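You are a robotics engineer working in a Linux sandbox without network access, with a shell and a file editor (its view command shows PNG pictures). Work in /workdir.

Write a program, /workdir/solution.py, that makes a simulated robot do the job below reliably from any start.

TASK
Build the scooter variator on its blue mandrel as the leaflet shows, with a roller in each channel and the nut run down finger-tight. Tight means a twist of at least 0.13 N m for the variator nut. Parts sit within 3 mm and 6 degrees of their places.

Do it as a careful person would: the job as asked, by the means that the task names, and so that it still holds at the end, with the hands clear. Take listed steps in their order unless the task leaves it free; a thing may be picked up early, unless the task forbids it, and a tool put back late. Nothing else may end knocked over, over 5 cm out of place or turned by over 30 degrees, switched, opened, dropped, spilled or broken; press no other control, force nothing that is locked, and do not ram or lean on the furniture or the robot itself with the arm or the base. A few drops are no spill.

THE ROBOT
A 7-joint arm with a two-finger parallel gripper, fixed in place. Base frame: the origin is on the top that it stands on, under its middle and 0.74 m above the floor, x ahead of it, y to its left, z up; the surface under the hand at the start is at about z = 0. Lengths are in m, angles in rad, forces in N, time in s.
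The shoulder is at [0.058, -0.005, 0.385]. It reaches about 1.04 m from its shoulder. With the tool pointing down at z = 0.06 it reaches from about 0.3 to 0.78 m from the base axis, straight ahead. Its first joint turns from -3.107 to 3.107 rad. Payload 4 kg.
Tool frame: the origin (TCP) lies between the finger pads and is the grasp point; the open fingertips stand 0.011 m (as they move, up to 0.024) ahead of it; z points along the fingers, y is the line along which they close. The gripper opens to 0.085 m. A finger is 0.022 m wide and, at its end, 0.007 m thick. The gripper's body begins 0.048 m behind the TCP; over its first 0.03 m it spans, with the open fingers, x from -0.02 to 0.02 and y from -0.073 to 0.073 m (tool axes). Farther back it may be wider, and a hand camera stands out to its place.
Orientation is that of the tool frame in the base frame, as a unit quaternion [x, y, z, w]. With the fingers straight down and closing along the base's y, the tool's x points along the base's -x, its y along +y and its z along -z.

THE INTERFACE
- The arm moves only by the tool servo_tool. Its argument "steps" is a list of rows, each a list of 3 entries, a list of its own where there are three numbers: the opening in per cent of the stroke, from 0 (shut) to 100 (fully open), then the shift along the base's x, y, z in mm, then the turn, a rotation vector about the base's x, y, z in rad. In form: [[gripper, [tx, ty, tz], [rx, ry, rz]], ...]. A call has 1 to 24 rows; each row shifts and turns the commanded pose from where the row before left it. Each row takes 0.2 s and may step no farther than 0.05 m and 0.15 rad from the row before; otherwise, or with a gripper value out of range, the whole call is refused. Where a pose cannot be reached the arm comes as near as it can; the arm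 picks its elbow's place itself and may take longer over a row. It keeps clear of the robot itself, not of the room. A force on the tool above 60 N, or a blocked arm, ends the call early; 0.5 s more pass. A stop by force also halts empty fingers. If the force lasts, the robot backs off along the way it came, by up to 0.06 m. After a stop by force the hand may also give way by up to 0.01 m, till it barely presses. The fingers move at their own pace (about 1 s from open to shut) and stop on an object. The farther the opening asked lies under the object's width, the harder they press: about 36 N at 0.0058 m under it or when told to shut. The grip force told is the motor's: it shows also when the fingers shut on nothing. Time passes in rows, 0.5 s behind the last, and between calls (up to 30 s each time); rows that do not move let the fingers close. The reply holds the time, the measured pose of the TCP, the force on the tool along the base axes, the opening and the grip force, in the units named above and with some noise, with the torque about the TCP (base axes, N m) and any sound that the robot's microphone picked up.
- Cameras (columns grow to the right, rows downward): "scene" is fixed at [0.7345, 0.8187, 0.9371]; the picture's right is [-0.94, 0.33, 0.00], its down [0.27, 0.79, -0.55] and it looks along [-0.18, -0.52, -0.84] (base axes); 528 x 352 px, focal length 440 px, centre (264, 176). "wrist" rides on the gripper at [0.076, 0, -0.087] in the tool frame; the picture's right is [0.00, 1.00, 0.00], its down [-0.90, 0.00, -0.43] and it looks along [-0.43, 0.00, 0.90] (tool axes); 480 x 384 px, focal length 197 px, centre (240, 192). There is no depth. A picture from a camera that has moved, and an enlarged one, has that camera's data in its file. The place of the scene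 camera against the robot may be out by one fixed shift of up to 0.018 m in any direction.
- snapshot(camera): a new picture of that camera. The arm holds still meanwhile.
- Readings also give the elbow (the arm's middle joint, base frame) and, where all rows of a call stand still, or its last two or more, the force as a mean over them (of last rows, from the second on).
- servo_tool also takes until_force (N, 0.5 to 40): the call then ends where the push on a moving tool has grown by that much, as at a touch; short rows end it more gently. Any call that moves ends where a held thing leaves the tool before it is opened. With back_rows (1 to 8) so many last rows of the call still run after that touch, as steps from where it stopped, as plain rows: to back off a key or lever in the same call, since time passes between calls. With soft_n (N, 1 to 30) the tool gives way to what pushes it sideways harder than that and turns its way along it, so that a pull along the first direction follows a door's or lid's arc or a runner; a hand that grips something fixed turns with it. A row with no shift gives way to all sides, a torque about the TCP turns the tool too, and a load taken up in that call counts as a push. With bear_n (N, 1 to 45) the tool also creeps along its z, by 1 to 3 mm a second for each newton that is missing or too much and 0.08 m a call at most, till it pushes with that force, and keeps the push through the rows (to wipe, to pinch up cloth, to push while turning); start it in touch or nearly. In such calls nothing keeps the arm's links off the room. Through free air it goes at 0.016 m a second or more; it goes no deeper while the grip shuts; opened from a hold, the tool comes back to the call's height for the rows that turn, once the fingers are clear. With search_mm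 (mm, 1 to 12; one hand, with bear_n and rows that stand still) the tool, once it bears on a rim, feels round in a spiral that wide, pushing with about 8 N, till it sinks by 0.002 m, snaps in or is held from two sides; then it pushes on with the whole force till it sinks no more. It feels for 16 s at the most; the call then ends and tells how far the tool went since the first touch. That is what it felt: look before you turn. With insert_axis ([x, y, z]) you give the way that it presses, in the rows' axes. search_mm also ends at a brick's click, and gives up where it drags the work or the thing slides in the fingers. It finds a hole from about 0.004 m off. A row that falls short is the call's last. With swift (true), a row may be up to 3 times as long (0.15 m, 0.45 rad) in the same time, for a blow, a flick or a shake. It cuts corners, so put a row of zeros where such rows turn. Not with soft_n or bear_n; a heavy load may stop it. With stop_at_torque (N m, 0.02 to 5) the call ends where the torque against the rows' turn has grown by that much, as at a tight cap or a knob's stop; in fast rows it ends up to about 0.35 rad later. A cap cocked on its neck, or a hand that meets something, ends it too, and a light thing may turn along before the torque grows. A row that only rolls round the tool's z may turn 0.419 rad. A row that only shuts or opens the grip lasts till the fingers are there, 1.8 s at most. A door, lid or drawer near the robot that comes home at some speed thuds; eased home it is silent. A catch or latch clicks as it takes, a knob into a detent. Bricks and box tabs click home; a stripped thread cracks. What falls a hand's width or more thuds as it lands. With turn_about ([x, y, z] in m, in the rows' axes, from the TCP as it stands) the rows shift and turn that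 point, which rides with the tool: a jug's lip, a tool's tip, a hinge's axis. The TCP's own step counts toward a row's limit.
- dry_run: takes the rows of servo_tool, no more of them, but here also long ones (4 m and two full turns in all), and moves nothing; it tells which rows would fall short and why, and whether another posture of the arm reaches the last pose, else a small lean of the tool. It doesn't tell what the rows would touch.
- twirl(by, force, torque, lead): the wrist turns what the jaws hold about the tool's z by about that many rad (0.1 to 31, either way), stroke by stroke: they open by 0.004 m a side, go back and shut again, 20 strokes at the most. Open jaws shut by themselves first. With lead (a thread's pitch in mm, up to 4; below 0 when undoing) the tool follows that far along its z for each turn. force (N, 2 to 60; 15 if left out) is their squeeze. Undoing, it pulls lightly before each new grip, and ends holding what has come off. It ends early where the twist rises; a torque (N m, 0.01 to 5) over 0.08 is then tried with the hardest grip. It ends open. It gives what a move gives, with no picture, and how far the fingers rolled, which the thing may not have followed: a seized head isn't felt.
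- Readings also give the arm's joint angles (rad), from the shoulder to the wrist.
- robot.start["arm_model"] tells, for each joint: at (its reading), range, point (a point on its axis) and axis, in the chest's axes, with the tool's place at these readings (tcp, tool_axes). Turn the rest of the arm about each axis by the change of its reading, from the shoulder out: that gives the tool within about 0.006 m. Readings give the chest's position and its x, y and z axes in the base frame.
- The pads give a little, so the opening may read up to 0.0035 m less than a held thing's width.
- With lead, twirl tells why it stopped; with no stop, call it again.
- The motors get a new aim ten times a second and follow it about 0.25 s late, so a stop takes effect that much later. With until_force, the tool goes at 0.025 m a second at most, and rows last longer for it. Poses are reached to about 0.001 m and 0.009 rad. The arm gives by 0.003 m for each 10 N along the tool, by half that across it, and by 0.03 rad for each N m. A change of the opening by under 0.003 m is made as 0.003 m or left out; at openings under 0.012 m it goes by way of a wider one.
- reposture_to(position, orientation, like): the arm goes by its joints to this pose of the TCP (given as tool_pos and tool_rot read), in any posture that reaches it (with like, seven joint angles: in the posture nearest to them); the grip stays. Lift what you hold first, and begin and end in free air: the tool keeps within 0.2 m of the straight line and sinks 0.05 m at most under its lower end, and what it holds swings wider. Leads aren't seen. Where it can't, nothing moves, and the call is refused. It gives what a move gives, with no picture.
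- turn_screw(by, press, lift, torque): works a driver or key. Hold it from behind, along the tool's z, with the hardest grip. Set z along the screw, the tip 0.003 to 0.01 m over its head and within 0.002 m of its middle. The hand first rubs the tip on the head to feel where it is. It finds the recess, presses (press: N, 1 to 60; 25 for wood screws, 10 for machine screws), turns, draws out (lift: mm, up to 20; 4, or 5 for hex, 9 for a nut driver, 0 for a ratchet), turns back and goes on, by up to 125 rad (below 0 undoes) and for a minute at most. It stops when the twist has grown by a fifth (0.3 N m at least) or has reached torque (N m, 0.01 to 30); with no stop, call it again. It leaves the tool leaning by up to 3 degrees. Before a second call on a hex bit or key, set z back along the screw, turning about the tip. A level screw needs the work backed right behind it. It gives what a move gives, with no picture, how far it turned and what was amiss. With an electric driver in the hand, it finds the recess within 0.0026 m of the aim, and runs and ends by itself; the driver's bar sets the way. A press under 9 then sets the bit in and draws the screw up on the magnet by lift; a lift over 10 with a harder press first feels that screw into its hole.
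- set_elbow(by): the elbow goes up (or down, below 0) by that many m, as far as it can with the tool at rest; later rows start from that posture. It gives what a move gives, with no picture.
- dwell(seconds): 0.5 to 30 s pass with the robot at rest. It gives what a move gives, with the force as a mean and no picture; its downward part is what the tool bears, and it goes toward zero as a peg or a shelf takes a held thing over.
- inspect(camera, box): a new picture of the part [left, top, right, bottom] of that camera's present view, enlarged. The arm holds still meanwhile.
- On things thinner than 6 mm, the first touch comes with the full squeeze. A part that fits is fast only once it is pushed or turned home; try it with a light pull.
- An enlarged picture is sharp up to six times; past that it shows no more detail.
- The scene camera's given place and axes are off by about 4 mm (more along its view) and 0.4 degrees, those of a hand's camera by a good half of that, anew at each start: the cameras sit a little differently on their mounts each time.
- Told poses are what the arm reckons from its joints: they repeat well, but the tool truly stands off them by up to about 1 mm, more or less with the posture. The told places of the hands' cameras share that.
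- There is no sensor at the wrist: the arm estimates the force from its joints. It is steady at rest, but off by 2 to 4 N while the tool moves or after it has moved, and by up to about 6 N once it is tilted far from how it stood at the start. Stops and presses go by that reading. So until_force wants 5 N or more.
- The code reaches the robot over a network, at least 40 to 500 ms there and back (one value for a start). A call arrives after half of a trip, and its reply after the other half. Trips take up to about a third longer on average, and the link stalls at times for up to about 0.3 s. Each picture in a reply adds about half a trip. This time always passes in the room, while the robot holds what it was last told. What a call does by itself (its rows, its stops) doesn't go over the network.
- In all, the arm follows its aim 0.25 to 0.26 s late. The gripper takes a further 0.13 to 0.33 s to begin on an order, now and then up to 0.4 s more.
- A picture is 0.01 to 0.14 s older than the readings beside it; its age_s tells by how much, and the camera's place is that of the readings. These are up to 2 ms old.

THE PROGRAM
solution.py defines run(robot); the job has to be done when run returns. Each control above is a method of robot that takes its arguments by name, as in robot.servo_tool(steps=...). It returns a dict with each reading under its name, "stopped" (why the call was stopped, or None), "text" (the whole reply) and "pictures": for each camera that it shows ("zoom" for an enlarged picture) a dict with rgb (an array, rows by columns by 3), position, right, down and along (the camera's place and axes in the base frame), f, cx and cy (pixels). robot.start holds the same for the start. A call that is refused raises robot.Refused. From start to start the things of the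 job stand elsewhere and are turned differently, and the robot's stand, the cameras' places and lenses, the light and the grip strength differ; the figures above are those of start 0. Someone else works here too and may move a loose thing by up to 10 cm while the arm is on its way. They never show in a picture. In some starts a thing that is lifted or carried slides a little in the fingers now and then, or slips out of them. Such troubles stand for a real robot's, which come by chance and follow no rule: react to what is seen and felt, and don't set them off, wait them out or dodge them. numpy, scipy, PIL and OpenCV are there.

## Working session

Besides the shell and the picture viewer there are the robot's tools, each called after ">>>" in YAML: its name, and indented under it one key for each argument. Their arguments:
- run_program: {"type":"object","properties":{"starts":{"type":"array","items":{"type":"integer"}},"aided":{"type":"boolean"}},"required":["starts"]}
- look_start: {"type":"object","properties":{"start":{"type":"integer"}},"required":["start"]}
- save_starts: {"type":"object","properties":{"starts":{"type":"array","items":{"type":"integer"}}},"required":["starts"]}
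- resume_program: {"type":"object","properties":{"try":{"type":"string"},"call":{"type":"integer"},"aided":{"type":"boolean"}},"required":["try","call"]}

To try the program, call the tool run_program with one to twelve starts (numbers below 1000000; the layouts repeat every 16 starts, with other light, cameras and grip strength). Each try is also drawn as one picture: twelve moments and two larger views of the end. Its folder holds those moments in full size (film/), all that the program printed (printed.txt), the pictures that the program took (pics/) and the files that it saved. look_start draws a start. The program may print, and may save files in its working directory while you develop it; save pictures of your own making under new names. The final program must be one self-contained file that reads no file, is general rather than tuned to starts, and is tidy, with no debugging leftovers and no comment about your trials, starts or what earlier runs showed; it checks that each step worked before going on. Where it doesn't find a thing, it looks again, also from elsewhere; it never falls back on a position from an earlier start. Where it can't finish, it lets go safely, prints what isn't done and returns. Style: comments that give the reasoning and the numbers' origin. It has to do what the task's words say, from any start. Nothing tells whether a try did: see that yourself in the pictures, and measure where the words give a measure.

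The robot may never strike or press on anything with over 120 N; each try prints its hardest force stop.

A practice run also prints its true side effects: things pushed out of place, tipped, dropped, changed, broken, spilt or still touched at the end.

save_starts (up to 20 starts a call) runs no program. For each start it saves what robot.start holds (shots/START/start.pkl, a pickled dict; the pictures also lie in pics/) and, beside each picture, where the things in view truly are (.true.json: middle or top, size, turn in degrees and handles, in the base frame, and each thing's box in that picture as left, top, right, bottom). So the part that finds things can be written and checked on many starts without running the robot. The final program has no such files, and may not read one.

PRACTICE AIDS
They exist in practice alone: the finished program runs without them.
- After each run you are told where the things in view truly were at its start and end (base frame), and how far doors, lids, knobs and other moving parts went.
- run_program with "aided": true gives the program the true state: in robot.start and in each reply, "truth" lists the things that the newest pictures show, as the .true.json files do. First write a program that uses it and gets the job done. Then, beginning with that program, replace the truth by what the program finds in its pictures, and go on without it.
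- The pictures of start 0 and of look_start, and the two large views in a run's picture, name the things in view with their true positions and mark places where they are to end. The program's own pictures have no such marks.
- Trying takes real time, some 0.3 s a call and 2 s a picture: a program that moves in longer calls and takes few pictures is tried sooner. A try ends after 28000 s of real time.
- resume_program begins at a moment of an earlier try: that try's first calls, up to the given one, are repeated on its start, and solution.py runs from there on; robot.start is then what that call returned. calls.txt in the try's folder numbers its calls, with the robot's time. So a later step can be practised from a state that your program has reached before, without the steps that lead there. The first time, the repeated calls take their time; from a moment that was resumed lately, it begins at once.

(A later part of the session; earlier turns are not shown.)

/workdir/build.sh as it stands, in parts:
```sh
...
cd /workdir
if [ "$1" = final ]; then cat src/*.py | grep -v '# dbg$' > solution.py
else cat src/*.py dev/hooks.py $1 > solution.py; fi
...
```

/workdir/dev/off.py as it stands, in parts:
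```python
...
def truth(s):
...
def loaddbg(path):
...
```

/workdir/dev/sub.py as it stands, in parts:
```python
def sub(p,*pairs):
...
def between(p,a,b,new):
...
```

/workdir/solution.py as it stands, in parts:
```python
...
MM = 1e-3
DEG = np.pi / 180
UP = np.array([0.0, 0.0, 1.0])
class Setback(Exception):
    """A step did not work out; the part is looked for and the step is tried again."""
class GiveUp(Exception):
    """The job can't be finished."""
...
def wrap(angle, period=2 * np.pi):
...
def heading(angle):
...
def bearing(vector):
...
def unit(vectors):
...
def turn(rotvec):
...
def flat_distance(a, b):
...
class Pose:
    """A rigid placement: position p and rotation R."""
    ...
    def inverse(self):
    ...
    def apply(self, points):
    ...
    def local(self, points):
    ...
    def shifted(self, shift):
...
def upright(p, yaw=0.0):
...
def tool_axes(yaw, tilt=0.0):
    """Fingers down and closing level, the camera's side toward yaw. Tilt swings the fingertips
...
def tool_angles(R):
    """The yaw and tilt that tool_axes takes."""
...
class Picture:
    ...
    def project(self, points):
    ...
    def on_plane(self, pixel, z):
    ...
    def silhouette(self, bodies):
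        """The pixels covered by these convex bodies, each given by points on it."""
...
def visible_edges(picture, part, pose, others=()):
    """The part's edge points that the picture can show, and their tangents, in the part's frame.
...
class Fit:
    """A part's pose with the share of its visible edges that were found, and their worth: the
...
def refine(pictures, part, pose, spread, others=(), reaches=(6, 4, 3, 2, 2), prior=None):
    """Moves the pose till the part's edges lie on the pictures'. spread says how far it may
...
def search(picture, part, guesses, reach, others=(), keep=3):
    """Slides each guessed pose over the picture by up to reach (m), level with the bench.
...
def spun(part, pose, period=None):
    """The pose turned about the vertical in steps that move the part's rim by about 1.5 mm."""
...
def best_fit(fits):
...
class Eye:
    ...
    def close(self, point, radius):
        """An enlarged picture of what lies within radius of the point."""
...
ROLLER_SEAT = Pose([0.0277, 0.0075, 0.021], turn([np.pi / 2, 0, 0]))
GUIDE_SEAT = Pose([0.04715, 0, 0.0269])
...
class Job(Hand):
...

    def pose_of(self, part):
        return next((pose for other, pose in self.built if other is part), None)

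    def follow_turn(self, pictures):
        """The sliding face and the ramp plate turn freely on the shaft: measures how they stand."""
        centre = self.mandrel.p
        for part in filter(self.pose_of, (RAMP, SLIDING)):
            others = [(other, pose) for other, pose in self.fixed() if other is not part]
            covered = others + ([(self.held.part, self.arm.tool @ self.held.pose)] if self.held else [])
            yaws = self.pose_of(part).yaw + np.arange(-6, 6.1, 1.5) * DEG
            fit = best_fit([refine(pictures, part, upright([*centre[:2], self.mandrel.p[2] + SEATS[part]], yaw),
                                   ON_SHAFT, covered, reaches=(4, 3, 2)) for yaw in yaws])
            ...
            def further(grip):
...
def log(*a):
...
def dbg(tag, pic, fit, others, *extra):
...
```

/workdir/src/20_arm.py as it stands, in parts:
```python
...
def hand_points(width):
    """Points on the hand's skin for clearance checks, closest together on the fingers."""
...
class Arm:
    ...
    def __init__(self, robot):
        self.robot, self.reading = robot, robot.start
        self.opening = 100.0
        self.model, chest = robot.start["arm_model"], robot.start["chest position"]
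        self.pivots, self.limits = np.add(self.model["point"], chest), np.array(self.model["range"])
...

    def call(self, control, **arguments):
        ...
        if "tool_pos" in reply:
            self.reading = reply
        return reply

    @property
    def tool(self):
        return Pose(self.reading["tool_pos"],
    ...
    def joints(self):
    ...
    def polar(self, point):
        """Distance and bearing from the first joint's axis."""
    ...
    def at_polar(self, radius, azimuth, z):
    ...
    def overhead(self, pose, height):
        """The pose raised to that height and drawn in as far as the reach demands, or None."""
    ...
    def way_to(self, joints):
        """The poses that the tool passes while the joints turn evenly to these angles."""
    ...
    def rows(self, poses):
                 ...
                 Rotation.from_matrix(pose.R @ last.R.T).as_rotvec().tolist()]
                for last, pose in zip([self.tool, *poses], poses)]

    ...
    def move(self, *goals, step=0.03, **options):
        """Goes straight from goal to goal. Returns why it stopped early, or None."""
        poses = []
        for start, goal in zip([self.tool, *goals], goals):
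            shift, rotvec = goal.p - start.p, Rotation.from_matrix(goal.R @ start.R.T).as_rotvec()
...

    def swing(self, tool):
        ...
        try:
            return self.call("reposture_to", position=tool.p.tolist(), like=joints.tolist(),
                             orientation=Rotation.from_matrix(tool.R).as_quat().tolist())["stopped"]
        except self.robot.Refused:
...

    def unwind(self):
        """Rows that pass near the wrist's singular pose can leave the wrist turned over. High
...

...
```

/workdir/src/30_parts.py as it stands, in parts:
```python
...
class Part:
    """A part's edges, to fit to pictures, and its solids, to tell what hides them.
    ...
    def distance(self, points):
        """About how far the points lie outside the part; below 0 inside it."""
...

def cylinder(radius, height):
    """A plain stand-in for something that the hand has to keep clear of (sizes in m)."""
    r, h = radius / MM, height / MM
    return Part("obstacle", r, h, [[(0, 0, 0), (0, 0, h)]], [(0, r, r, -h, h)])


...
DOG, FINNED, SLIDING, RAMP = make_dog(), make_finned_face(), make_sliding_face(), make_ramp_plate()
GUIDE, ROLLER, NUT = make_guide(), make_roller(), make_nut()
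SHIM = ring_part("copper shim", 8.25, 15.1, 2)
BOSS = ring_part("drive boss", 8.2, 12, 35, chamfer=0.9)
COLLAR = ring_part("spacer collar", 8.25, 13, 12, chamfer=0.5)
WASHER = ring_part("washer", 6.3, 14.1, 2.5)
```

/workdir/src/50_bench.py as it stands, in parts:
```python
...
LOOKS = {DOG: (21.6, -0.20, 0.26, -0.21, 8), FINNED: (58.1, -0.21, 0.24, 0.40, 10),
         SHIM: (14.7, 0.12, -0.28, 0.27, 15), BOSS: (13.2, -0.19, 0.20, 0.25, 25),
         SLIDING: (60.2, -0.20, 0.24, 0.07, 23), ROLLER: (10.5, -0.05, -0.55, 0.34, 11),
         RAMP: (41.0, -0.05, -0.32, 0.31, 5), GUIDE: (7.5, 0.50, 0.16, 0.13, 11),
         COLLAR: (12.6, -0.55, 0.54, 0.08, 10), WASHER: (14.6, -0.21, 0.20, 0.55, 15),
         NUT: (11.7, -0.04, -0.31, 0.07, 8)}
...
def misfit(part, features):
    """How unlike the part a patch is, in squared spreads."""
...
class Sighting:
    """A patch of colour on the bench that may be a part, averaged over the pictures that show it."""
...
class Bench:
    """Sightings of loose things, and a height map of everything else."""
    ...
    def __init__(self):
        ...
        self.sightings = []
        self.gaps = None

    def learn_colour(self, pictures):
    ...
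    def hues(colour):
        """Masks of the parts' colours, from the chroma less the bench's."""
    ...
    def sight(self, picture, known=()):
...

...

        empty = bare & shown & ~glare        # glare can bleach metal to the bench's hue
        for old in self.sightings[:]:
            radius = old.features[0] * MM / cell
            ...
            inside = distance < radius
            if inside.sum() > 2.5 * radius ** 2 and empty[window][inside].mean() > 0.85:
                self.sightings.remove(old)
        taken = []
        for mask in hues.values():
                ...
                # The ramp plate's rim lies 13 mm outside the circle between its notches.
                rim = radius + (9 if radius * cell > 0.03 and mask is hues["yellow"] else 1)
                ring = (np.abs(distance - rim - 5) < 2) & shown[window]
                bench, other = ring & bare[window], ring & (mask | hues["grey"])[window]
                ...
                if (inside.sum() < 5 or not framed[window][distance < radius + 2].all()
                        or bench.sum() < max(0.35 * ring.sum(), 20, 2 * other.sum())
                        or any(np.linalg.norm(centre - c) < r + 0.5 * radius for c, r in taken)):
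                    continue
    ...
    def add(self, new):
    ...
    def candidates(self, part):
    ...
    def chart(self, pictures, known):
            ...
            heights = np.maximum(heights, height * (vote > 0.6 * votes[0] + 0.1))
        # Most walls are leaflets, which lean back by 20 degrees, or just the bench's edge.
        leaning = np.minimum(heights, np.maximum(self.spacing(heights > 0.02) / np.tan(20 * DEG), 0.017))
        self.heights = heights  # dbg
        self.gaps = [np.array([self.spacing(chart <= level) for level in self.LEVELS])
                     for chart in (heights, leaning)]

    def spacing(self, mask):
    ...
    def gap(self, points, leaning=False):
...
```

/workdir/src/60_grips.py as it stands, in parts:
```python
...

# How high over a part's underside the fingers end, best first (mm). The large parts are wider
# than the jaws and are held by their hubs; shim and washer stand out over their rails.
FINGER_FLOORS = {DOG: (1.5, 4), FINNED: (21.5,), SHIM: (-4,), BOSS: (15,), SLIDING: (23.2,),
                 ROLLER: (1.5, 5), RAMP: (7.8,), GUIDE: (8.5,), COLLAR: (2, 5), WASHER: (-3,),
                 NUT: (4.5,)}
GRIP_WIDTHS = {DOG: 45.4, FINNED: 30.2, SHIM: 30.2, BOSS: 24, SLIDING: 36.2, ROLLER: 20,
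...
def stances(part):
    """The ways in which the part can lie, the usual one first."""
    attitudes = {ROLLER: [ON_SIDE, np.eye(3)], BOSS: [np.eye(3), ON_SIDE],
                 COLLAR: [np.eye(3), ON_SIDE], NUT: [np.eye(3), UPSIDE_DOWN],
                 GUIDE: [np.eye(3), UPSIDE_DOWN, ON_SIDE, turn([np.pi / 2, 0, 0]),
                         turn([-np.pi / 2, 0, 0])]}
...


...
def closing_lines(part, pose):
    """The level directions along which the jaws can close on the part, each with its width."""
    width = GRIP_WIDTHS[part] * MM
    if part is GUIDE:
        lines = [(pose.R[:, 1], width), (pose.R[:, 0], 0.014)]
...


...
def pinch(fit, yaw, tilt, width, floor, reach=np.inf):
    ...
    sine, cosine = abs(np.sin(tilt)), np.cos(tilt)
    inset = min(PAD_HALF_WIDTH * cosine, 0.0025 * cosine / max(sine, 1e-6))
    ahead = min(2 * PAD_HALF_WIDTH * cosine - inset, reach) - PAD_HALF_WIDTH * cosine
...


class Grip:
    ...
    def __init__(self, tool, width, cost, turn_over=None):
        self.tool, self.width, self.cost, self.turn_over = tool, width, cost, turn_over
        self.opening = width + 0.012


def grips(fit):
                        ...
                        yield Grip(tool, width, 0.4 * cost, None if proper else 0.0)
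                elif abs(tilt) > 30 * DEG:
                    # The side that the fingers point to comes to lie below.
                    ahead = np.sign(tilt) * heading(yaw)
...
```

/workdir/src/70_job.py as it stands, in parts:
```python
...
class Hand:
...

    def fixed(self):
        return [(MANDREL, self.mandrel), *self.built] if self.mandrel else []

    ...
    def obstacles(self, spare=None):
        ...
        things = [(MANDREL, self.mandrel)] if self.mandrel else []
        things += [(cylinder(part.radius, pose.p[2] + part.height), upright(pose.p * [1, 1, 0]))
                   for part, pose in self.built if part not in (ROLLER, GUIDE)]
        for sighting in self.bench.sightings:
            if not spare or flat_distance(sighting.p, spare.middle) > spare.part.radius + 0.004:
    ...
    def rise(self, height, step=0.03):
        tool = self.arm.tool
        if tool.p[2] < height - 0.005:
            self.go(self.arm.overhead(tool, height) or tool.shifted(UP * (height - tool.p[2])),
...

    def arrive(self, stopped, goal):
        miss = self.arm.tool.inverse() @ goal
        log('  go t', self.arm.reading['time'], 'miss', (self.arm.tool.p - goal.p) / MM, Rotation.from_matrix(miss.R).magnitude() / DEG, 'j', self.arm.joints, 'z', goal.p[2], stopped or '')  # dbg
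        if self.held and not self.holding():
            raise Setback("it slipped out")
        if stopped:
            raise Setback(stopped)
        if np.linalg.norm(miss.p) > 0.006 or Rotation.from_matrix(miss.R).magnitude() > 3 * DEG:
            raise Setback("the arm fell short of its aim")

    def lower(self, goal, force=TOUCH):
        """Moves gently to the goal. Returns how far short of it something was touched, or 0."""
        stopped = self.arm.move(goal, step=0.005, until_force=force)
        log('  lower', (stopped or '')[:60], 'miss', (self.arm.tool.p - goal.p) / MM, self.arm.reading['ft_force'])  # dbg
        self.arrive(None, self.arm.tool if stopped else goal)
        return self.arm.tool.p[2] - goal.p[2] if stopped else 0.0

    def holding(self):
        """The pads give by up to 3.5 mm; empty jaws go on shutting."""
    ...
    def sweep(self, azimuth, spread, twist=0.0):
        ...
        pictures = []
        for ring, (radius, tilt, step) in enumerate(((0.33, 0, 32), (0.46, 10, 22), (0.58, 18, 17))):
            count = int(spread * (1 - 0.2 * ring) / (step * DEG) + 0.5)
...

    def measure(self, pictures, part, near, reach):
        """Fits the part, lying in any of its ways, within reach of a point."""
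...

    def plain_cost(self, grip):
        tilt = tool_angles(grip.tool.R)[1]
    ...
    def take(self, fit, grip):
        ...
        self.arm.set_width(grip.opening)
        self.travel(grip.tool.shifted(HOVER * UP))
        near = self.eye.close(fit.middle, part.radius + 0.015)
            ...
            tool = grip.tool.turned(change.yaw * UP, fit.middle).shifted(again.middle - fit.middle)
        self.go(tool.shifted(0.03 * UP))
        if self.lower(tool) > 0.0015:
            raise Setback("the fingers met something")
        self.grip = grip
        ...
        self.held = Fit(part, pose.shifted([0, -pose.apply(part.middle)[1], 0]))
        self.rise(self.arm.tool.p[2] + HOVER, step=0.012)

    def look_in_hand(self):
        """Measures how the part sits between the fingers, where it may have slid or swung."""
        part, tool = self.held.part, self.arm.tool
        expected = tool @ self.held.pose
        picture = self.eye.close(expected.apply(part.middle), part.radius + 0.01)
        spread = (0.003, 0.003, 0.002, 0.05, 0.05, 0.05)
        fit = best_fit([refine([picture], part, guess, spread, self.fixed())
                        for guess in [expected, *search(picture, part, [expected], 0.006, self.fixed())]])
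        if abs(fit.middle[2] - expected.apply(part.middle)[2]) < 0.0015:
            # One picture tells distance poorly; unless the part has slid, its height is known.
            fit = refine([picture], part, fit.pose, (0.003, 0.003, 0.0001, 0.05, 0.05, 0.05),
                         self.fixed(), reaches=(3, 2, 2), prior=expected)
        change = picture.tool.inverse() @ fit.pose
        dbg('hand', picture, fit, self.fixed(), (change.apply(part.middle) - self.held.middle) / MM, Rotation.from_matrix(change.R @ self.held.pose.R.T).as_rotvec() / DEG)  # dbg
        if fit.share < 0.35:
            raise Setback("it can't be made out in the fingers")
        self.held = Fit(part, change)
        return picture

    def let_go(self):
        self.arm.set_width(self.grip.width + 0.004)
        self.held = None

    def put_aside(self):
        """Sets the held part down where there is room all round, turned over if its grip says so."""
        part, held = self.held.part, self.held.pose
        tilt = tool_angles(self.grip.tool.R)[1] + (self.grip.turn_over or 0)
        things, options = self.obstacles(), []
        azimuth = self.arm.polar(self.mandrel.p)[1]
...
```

```bash
cd /workdir/dev && cat > ed.py <<'E'
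from sub import *
# ---- arm: rows start from the commanded pose
sub('20_arm.py',
('''        self.opening = 100.0
''','''        # Rows are steps of the commanded pose, which the measured one only trails.
        self.aim, self.opening = self.tool, 100.0
'''),
('''            self.reading = reply
        return reply
''','''            self.reading = reply
        if reply.get("stopped") or control == "twirl":
            self.aim = self.tool
        return reply
'''),
('''                for last, pose in zip([self.tool, *poses], poses)]''','''                for last, pose in zip([self.aim, *poses], poses)]'''),
('''        for start, goal in zip([self.tool, *goals], goals):''','''        for start, goal in zip([self.aim, *goals], goals):'''),
('''            if stopped:
                return stopped
        return None
''','''            if stopped:
                return stopped
        return self.settle(goals[-1])

    def settle(self, goal):
        """At full stretch the arm may still trail by 7 mm when it replies."""
        miss = self.tool.inverse() @ goal
        near = np.linalg.norm(miss.p) < 0.01 and Rotation.from_matrix(miss.R).magnitude() < 3 * DEG
        self.aim = goal if near else self.tool
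        return None if near else "the arm fell short of its aim"
'''))
between('20_arm.py','''        try:
            return self.call("reposture_to"''','    def unwind(self):','''        try:
            reply = self.call("reposture_to", position=tool.p.tolist(), like=joints.tolist(),
                              orientation=Rotation.from_matrix(tool.R).as_quat().tolist())
            return reply["stopped"] or self.settle(tool)
        except self.robot.Refused:
            log('  REFUSED', self.joints, joints)  # dbg
            if abs(self.joints[4]) > np.pi / 2:
                self.unwind()
            return self.move(*self.way_to(joints)[:-1], tool, step=0.045)

''')
sub('30_parts.py',
('''def cylinder(radius, height):
    """A plain stand-in for something that the hand has to keep clear of (sizes in m)."""
    r, h = radius / MM, height / MM
    return Part("obstacle", r, h, [[(0, 0, 0), (0, 0, h)]], [(0, r, r, -h, h)])
''','''def cylinder(radius, top, bottom=-0.1):
    """A plain stand-in for something that the hand has to keep clear of (sizes in m)."""
    r, h = radius / MM, top / MM
    return Part("obstacle", r, h, [[(0, 0, 0), (0, 0, h)]], [(0, r, r, bottom / MM, h)])
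'''))
# ---- bench
sub('50_bench.py',
('''        empty = bare & shown & ~glare        # glare can bleach metal to the bench's hue
''',''),
('''            if inside.sum() > 2.5 * radius ** 2 and empty[window][inside].mean() > 0.85:
                self.sightings.remove(old)
''','''            if inside.sum() > 2.5 * radius ** 2:
                # Glare can bleach metal to the bench's hue, but leaves it the lighter.
                light = grid[window][..., 2]
                empty = (bare & shown)[window] & (light < np.median(light) + 0.25)
                if empty[inside].mean() > 0.85:
                    self.sightings.remove(old)
'''),
('''                        or bench.sum() < max(0.35 * ring.sum(), 20, 2 * other.sum())
''','''                        or bench.sum() < max(0.35 * ring.sum(), 20, (2 - large) * other.sum())
'''),
('''                rim = radius + (9 if radius * cell > 0.03 and mask is hues["yellow"] else 1)
''','''                large = radius * cell > 0.03
                rim = radius + (9 if large and mask is hues["yellow"] else 1)
'''),
('''        self.gaps = None
''','''        self.heights = self.gaps = None
'''),
('''        # Most walls are leaflets, which lean back by 20 degrees, or just the bench's edge.
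        leaning = np.minimum(heights, np.maximum(self.spacing(heights > 0.02) / np.tan(20 * DEG), 0.017))
        self.heights = heights  # dbg
        self.gaps = [np.array([self.spacing(chart <= level) for level in self.LEVELS])
                     for chart in (heights, leaning)]
''','''        self.set_heights(heights)

    def set_heights(self, heights):
        # Most walls are leaflets, which lean back by 20 degrees, or just the bench's edge.
        leaning = np.maximum(self.spacing(heights > 0.02) / np.tan(20 * DEG), 0.017)
        self.heights = heights
        self.gaps = [np.array([self.spacing(chart <= level) for level in self.LEVELS])
                     for chart in (heights, np.minimum(heights, leaning))]

    def claim(self, fit):
        """Takes a part off the map, where it stands if it was overlooked in the first sweep."""
        rows, columns = np.indices(self.heights.shape) * self.CELL
        x, y = fit.middle[:2] - self.ORIGIN
        outside = np.hypot(columns - x, rows - y) - fit.part.radius
        if (self.heights[outside < 0] > 0.01).mean() > 0.5:
            self.set_heights(self.heights * (outside > 0.008))
'''))
# ---- grips
sub('60_grips.py',
('''# How high over a part's underside the fingers end, best first (mm). The large parts are wider
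# than the jaws and are held by their hubs; shim and washer stand out over their rails.
FINGER_FLOORS = {DOG: (1.5, 4), FINNED: (21.5,), SHIM: (-4,), BOSS: (15,), SLIDING: (23.2,),
                 ROLLER: (1.5, 5), RAMP: (7.8,), GUIDE: (8.5,), COLLAR: (2, 5), WASHER: (-3,),
                 NUT: (4.5,)}''','''# How high over a part's underside the fingers end, best first (mm): as deep as the part and its
# seat allow, so that it can slide a little and still be held. The large parts are wider than
# the jaws and are held by their hubs; shim and washer stand out over their rails.
FINGER_FLOORS = {DOG: (1, 4), FINNED: (21.2,), SHIM: (-6.5, -3), BOSS: (12,), SLIDING: (22.4,),
                 ROLLER: (1.5, 5), RAMP: (7.5,), GUIDE: (9,), COLLAR: (2, 5), WASHER: (-6.5, -3),
                 NUT: (4,)}'''),
('''COLLAR: [np.eye(3), ON_SIDE], NUT: [np.eye(3), UPSIDE_DOWN],''','''COLLAR: [np.eye(3), ON_SIDE],
                 NUT: [np.eye(3), UPSIDE_DOWN, on_flange, on_flange @ turn(30 * DEG * UP)],'''),
('''    attitudes = {ROLLER''','''    on_flange = turn([0, 103 * DEG, 0])
    attitudes = {ROLLER'''),
('''    width = GRIP_WIDTHS[part] * MM
    if part is GUIDE:''','''    width = 2 * part.radius if part is NUT and pose.lean > 1 else GRIP_WIDTHS[part] * MM
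    if part is GUIDE:'''),
('0.0025 * cosine / max(sine, 1e-6))','0.0013 * cosine / max(sine, 1e-6))'),
('''                elif abs(tilt) > 30 * DEG:
''','''                elif not -30 * DEG < tilt < 44 * DEG:
                    # A quarter turn later the camera has to be clear of the bench, too.
'''),
('''        self.opening = width + 0.012
''','''        self.opening, self.way_out = width + 0.012, None
'''))
# ---- hand
sub('70_job.py',
('''    def fixed(self):
''','''    def pose_of(self, part):
        return next((pose for other, pose in self.built if other is part), None)

    def outward(self, point):
        """The level direction from the shaft to a point at or under the rim of what is built
        on it; None for any other point."""
        near = self.pose_of(FINNED) and flat_distance(point, self.mandrel.p) < FINNED.radius + 0.024
        return heading(bearing(point - self.mandrel.p)) if near else None

    def fixed(self):
'''),
('''        things += [(cylinder(part.radius, pose.p[2] + part.height), upright(pose.p * [1, 1, 0]))
                   for part, pose in self.built if part not in (ROLLER, GUIDE)]
''','''        under = spare and self.outward(spare.middle) is not None
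        things += [(cylinder(part.radius, pose.p[2] + part.height, pose.p[2] if under else -0.1),
                    upright(pose.p * [1, 1, 0]))
                   for part, pose in self.built if part not in (ROLLER, GUIDE)]
'''),
('''        tool = self.arm.tool
        if tool.p[2] < height - 0.005:''','''        tool = self.arm.aim
        if tool.p[2] < height - 0.005:'''),
('((0.33, 0, 32), (0.46, 10, 22), (0.58, 18, 17))','((0.33, 0, 32), (0.47, 11, 22), (0.61, 24, 17))'))
between('70_job.py','    def arrive(self','    def holding(self):','''    def arrive(self, stopped, goal):
        log('  go t', self.arm.reading['time'], 'miss', (self.arm.tool.p - goal.p) / MM, Rotation.from_matrix((self.arm.tool.inverse() @ goal).R).magnitude() / DEG, 'j', self.arm.joints, 'z', goal.p[2], stopped or '')  # dbg
        if self.held and not self.holding():
            raise Setback("it slipped out")
        if stopped:
            raise Setback(stopped)

    def lower(self, goal, force=TOUCH):
        """Moves gently toward the goal till something is touched. Returns the height left."""
        stopped = self.arm.move(goal, step=0.005, until_force=force)  # dbg
        log('  lower', (stopped or '')[:60], 'miss', (self.arm.tool.p - goal.p) / MM, self.arm.reading['ft_force'])  # dbg
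        #: self.arm.move(goal, step=0.005, until_force=force)
        self.arrive(None, goal)
        return self.arm.tool.p[2] - goal.p[2]

''')
between('70_job.py','    def measure(self','    def plain_cost(self','''    def look_round_mandrel(self):
        """What lies close to the stack is hidden by it from most sides."""
        for side in (0, 1.3, 2.6, -2.6, -1.3):
            with suppress(Setback):
                self.view(self.mandrel.p + 0.03 * UP, 25 * DEG, 0.36, side)
                self.glance()

    def measure(self, picture, part, near):
        """Fits the part, lying in any of its ways, within 16 mm of a point."""
        fits = [Fit(part, upright(near))]
        for rank, stance in enumerate(stances(part)):
            seen_at = picture.on_plane(picture.project(near), stance.apply(part.middle)[2])
            start = stance.shifted(seen_at * [1, 1, 0])
            guesses = spun(part, start, None if abs(stance.R[2, 2]) > 0.7 else part.period or np.pi)
            for guess in search(picture, part, guesses, 0.016, self.fixed()):
                fit = refine([picture], part, guess, ON_BENCH, self.fixed())
                fit.worth -= 0.1 * abs(fit.worth) * (rank > 0)
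                fits.append(fit)
        return best_fit(fits)

    def examine(self, part, sighting, side):
        """Looks closely at a sighting. Returns the part's fit and the picture if that is it."""
        slant, outward = 15 * DEG, self.outward(sighting.p)
        if outward is not None:
            slant, side = 30 * DEG, bearing(-outward) - self.arm.polar(sighting.p)[1] + wrap(side) / 4
        self.view(sighting.p, slant, 0.33, side)
        self.glance()
        if sighting not in self.bench.sightings:
            return None
        picture = self.eye.close(sighting.p, part.radius + 0.03)
        fit = self.measure(picture, part, sighting.p)
        rivals = [self.measure(picture, other, sighting.p) for other in LOOKS if other is not part
                  and misfit(other, sighting.features) < misfit(part, sighting.features) + 8]
        dbg('find', picture, fit, self.fixed(), fit.worth / part.spacing / len(part.points), [(r.part.name, round(float(r.share), 2)) for r in rivals])  # dbg
        # A few edges that peep out from behind the stack prove nothing.
        enough = fit.worth > 0.06 * part.spacing * len(part.points)
        return (fit, picture) if enough and fit.share > SURE and best_fit([fit, *rivals]) is fit else None

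    def find(self, part):
        """Returns the part's sighting, its fit and the picture that this came from."""
        for round_ in range(4):
            tried = []
            while len(tried) < 6:
                sighting = next((s for s in self.bench.candidates(part) if s not in tried), None)
                if not sighting:
                    break
                tried.append(sighting)
                with suppress(Setback):
                    found = self.examine(part, sighting, 2.0 * (round_ + sighting.setbacks))
                    if found:
                        self.bench.claim(found[0])
                        return sighting, *found
                sighting.setbacks += 1
            self.look_round_mandrel()
            self.sweep(self.arm.polar(self.mandrel.p)[1], (55 + 15 * round_) * DEG, (-1) ** round_ * 0.5)
        raise GiveUp(f"no {part.name} was found")

    def choose_grip(self, fit, things, further):
        """The best grip that has room. further gives the cost of building the part in from a
        grip; where that can't be done, the grip only serves to set the part down elsewhere."""
        outward, rated = self.outward(fit.middle), []
        # From under the stack's rim the way leads out sideways.
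        way_out = HOVER * UP if outward is None else 0.04 * outward + 0.03 * UP
        for grip in sorted(grips(fit), key=self.plain_cost):
            cost, grip.way_out = self.plain_cost(grip), way_out
            if len(rated) >= 6 and cost > rated[5][0]:
                break
            if self.crowding(grip.tool, grip.width, things) == np.inf:
                continue
            way = [grip.tool.shifted(way_out * k / 4) for k in range(1 if outward is None else 5)]
            crowding, grip.opening = min(
                (extra + max(self.crowding(tool, grip.width + play, things) for tool in way),
                 grip.width + play) for play, extra in ((0.012, 0), (0.006, 0.5)))
            if crowding == np.inf:
                continue
            if grip.turn_over is None:
                onward = further(grip)
                if onward == np.inf:
                    grip.turn_over, onward = 0.0, DETOUR
                cost += onward
            rated = sorted([*rated, (cost + crowding, grip)], key=lambda pair: pair[0])
        for cost, grip in rated:
            if self.within_reach(grip.tool):
                log('  grip', 'cost', cost, 'yaw/tilt', wrap(tool_angles(grip.tool.R)[0] - self.arm.polar(grip.tool.p)[1]) / DEG, tool_angles(grip.tool.R)[1] / DEG, 'open', grip.opening, 'turn', grip.turn_over, 'r', self.arm.polar(grip.tool.p)[0])  # dbg
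                return grip
            self.balked.append(grip.tool)
        return None

''')
sub('70_job.py',
('self.travel(grip.tool.shifted(HOVER * UP))','self.travel(grip.tool.shifted(grip.way_out))'),
('''        self.go(tool.shifted(0.03 * UP))
        if self.lower(tool) > 0.0015:
''','''        self.go(tool.shifted(0.6 * grip.way_out))
        # The tips advance as they close; 0.7 mm more lets them just brush what lies below.
        if self.lower(tool.shifted(-0.0007 * UP)) > 0.002:
'''),
('''        self.rise(self.arm.tool.p[2] + HOVER, step=0.012)

    def look_in_hand''','''        lifted = self.arm.aim.shifted(grip.way_out)
        self.go(self.arm.overhead(lifted, 0.0) or lifted, step=0.012)

    def look_in_hand'''))
between('70_job.py','    def look_in_hand(self):','    def let_go(self):','''    def look_in_hand(self):
        """Measures how the part sits between the fingers, where it may have slid or swung."""
        part, tool = self.held.part, self.arm.tool
        expected = tool @ self.held.pose
        middle, across = expected.apply(part.middle), tool.R[:, 1]
        picture = self.eye.close(middle, part.radius + 0.01)
        slid = [expected.shifted(-UP * depth * MM) for depth in range(-4, 15)]
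        guesses = [expected, *search(picture, part, slid, 0.0008, self.fixed()),
                   *search(picture, part, [expected], 0.006, self.fixed(), keep=2)]
        fits = [refine([picture], part, guess, (0.003, 0.003, 0.002, 0.05, 0.05, 0.05), self.fixed())
                for guess in guesses]
        # Whatever else it does, it stays midway between the jaws.
        fit = best_fit([fit for fit in fits if abs((fit.middle - tool.p) @ across) < 0.0014])
        if not fit or fit.share < 0.35:
            dbg('hand', picture, best_fit(fits), self.fixed(), 'FAILED')  # dbg
            raise Setback("it can't be made out in the fingers")
        # One picture tells distance only by size, good to 0.15 mm of the radius. So along the
        # line of sight, what was known before counts too; the height only if it hasn't slid.
        sight, moved = fit.middle - picture.camera.p, fit.middle - middle
        has_slid = abs(np.cross(unit(sight), moved) @ across) > 0.0012
        pull = sight / np.array([0.0007, 0.0007, 0.005 if has_slid else 0.0003]) ** 2
        pose = fit.pose.shifted(-sight * (pull @ moved) / (pull @ sight + (part.radius / 0.00015) ** 2))
        change = picture.tool.inverse() @ pose
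        dbg('hand', picture, fit, self.fixed(), (change.apply(part.middle) - self.held.middle) / MM, Rotation.from_matrix(change.R @ self.held.pose.R.T).as_rotvec() / DEG, 'SLID' * bool(has_slid))  # dbg
        self.held = Fit(part, change)
        return picture

''')
between('70_job.py','    def put_aside(self):',None,'''    def clear_places(self, tilt):
        """Tool poses of that tilt for setting the held part on the bench, the roomiest first."""
        part, held, things, spots = self.held.part, self.held.pose, self.obstacles(), []
        azimuth = self.arm.polar(self.mandrel.p)[1]
        for radius, swing in itertools.product(np.arange(0.32, 0.66, 0.03), np.arange(-0.9, 0.9, 0.06)):
            spot = self.arm.at_polar(radius, azimuth + swing, 0.005)
            room = min(self.bench.gap(spot[None]), flat_distance(spot, self.mandrel.p) - 0.11,
                       *(other.distance(pose.local(spot[None]))[0] for other, pose in things))
            if room > part.radius + 0.01:
                spots.append((min(room - part.radius, 0.06) - 0.05 * abs(radius - 0.5), spot))
        for _, spot in sorted(spots, key=lambda option: -option[0]):
            for swing in (0, np.pi / 2, -np.pi / 2):
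                R = tool_axes(self.arm.polar(spot)[1] + swing, tilt)
                # Whichever is lower, the part or the fingertips, comes down on the bench.
                points = np.vstack([held.apply(part.corners), hand_points(self.grip.width)])
                tool = Pose([*(spot - R @ self.held.middle)[:2], -(points @ R[2]).min()], R)
                if (self.crowding(tool.shifted(0.001 * UP), self.grip.width + 0.005, things) < 1
                        and self.within_reach(tool)):
                    yield tool

    def put_aside(self):
        """Sets the held part down where there is room all round, turned over if its grip says
        so. Failing that, it goes back to where it came from."""
        part, tilt = self.held.part, tool_angles(self.grip.tool.R)[1] + (self.grip.turn_over or 0)
        tool, way_out = next(self.clear_places(tilt), None), HOVER * UP
        if not tool:
            tool, way_out = self.grip.tool, self.grip.way_out
            self.balked.append(tool)
        log('  aside', tool.p, tool_angles(tool.R)[1] / DEG)  # dbg
        self.travel(tool.shifted(way_out))
        self.lower(tool.shifted(-0.002 * UP))
        self.bench.add(Sighting((self.arm.tool @ self.held.pose).apply(part.middle),
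                                np.array(LOOKS[part][:4]), 1.0))
        self.let_go()
        self.go(tool.shifted(way_out), step=0.012)
''')
E
python ed.py && cd .. && sed -i "s/cat src\/\*.py | grep -v '# dbg\$' > solution.py/cat src\/*.py | grep -v '# dbg\$' | sed 's\/#: \/\/' > solution.py/" build.sh && cat build.sh && cd dev && cat > t_chk.py <<'E'
from off import *
import collections
S=collections.defaultdict(list)
HUE={ROLLER:'yellow',GUIDE:'red',SHIM:'yellow'}
def hue(p,fit,chroma):
    P=fit.pose.apply(visible_edges(p,fit.part,fit.pose,p.others)[0])
    if len(P)<5: return 0
    return Bench.hues(p.chroma-chroma)[HUE[fit.part]][p.silhouette([P])].mean()
import zlib
for run in sorted(glob.glob('/workdir/runs/018*')):
    chroma=pickle.loads(zlib.decompress(open(run+'/state_00.bin','rb').read()))['chroma']
    for f in sorted(glob.glob(run+'/d*check*.pkl')):
        p=loaddbg(f); part=p.fit.part
        fit=refine([p],part,p.fit.pose,(1e-5,)*6,p.others,reaches=(2,))
        S[part.name].append(round(float(fit.share),2))
        if part in HUE: S[part.name+' hue'].append(round(float(hue(p,fit,chroma)),2))
        if part in (ROLLER,GUIDE):
            sl=[w for q,w in p.others if q is SLIDING][0]
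            for a in (range(30,360,60) if part is ROLLER else range(0,360,120)):
                seat=sl@upright([0,0,0],a*DEG)@(ROLLER_SEAT if part is ROLLER else GUIDE_SEAT)
                if all(flat_distance(seat.p,w.p)>0.015 for q,w in p.others+[(part,p.fit.pose)] if q is part):
                    e=best_fit([refine([p],part,g,(0.001,0.001,0.002,0.05,0.05,0.05),p.others) for g in search(p,part,[seat],0.001,p.others)])
                    if e: S[part.name+' empty'].append(round(float(e.share),2)); S[part.name+' empty hue'].append(round(float(hue(p,e,chroma)),2))
    for f in sorted(glob.glob(run+'/d*find_starter.pkl'))[:1]: print(run[-8:],'dog yaw',wrap(loaddbg(f).fit.pose.yaw,30*DEG)/DEG,[wrap(t['yaw'],30) for t in truth(int(run.split('start')[1])) if 'dog' in t['name']])
for k,v in S.items(): print(k,len(v),sorted(v)[:5],sorted(v)[-5:])
E
python t_chk.py
```

```text
#!/bin/sh
# ./build.sh        -> development build (with logs)
# ./build.sh final  -> the tidy final program
cd /workdir
if [ "$1" = final ]; then cat src/*.py | grep -v '# dbg$' | sed 's/#: //' > solution.py
else cat src/*.py dev/hooks.py $1 > solution.py; fi
python -m py_compile solution.py && wc -l solution.py
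8_start0 dog yaw -13.516461137124905 [6.0]
8_start1 dog yaw -12.45678095692004 [7.0]
_start11 dog yaw 13.05002827244865 [2.0]
_start15 dog yaw 4.428710168529032 [-6.0]
8_start2 dog yaw 3.7787326733346904 [-7.0]
8_start4 dog yaw 10.392998429999457 [-1.0]
8_start6 dog yaw -3.6588895435449196 [-15.0]
8_start7 dog yaw 14.945347004128385 [4.0]
starter dog 8 [0.85, 0.86, 0.87, 0.88, 0.88] [0.88, 0.88, 0.89, 0.9, 0.91]
finned drive face 8 [0.96, 0.99, 0.99, 0.99, 0.99] [0.99, 0.99, 0.99, 0.99, 1.0]
copper shim 7 [0.96, 0.97, 0.98, 0.98, 0.98] [0.98, 0.98, 0.98, 0.98, 1.0]
copper shim hue 7 [0.28, 0.49, 0.5, 0.5, 0.5] [0.5, 0.5, 0.5, 0.5, 0.51]
drive boss 7 [0.89, 0.9, 0.92, 0.93, 0.93] [0.92, 0.93, 0.93, 0.93, 0.94]
sliding face 7 [0.06, 0.07, 0.94, 0.94, 0.97] [0.94, 0.94, 0.97, 0.97, 0.97]
roller 27 [0.69, 0.7, 0.71, 0.72, 0.74] [0.9, 0.91, 0.93, 0.93, 0.94]
roller hue 27 [0.91, 0.93, 0.93, 0.93, 0.94] [0.99, 0.99, 0.99, 1.0, 1.0]
roller empty 58 [0.0, 0.06, 0.08, 0.08, 0.08] [0.69, 0.7, 0.81, 0.81, 0.81]
roller empty hue 58 [0.0, 0.0, 0.0, 0.0, 0.0] [0.0, 0.0, 0.0, 0.0, 0.0]
ramp plate 4 [0.86, 0.94, 0.95, 0.97] [0.86, 0.94, 0.95, 0.97]
slide guide 11 [0.87, 0.87, 0.88, 0.89, 0.89] [0.89, 0.9, 0.91, 0.91, 0.92]
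slide guide hue 11 [0.74, 0.75, 0.75, 0.75, 0.76] [0.77, 0.77, 0.77, 0.78, 0.81]
spacer collar 3 [0.88, 0.88, 0.9] [0.88, 0.88, 0.9]
washer 3 [0.9, 0.91, 0.94] [0.9, 0.91, 0.94]
nut 3 [0.81, 0.88, 0.93] [0.81, 0.88, 0.93]
```

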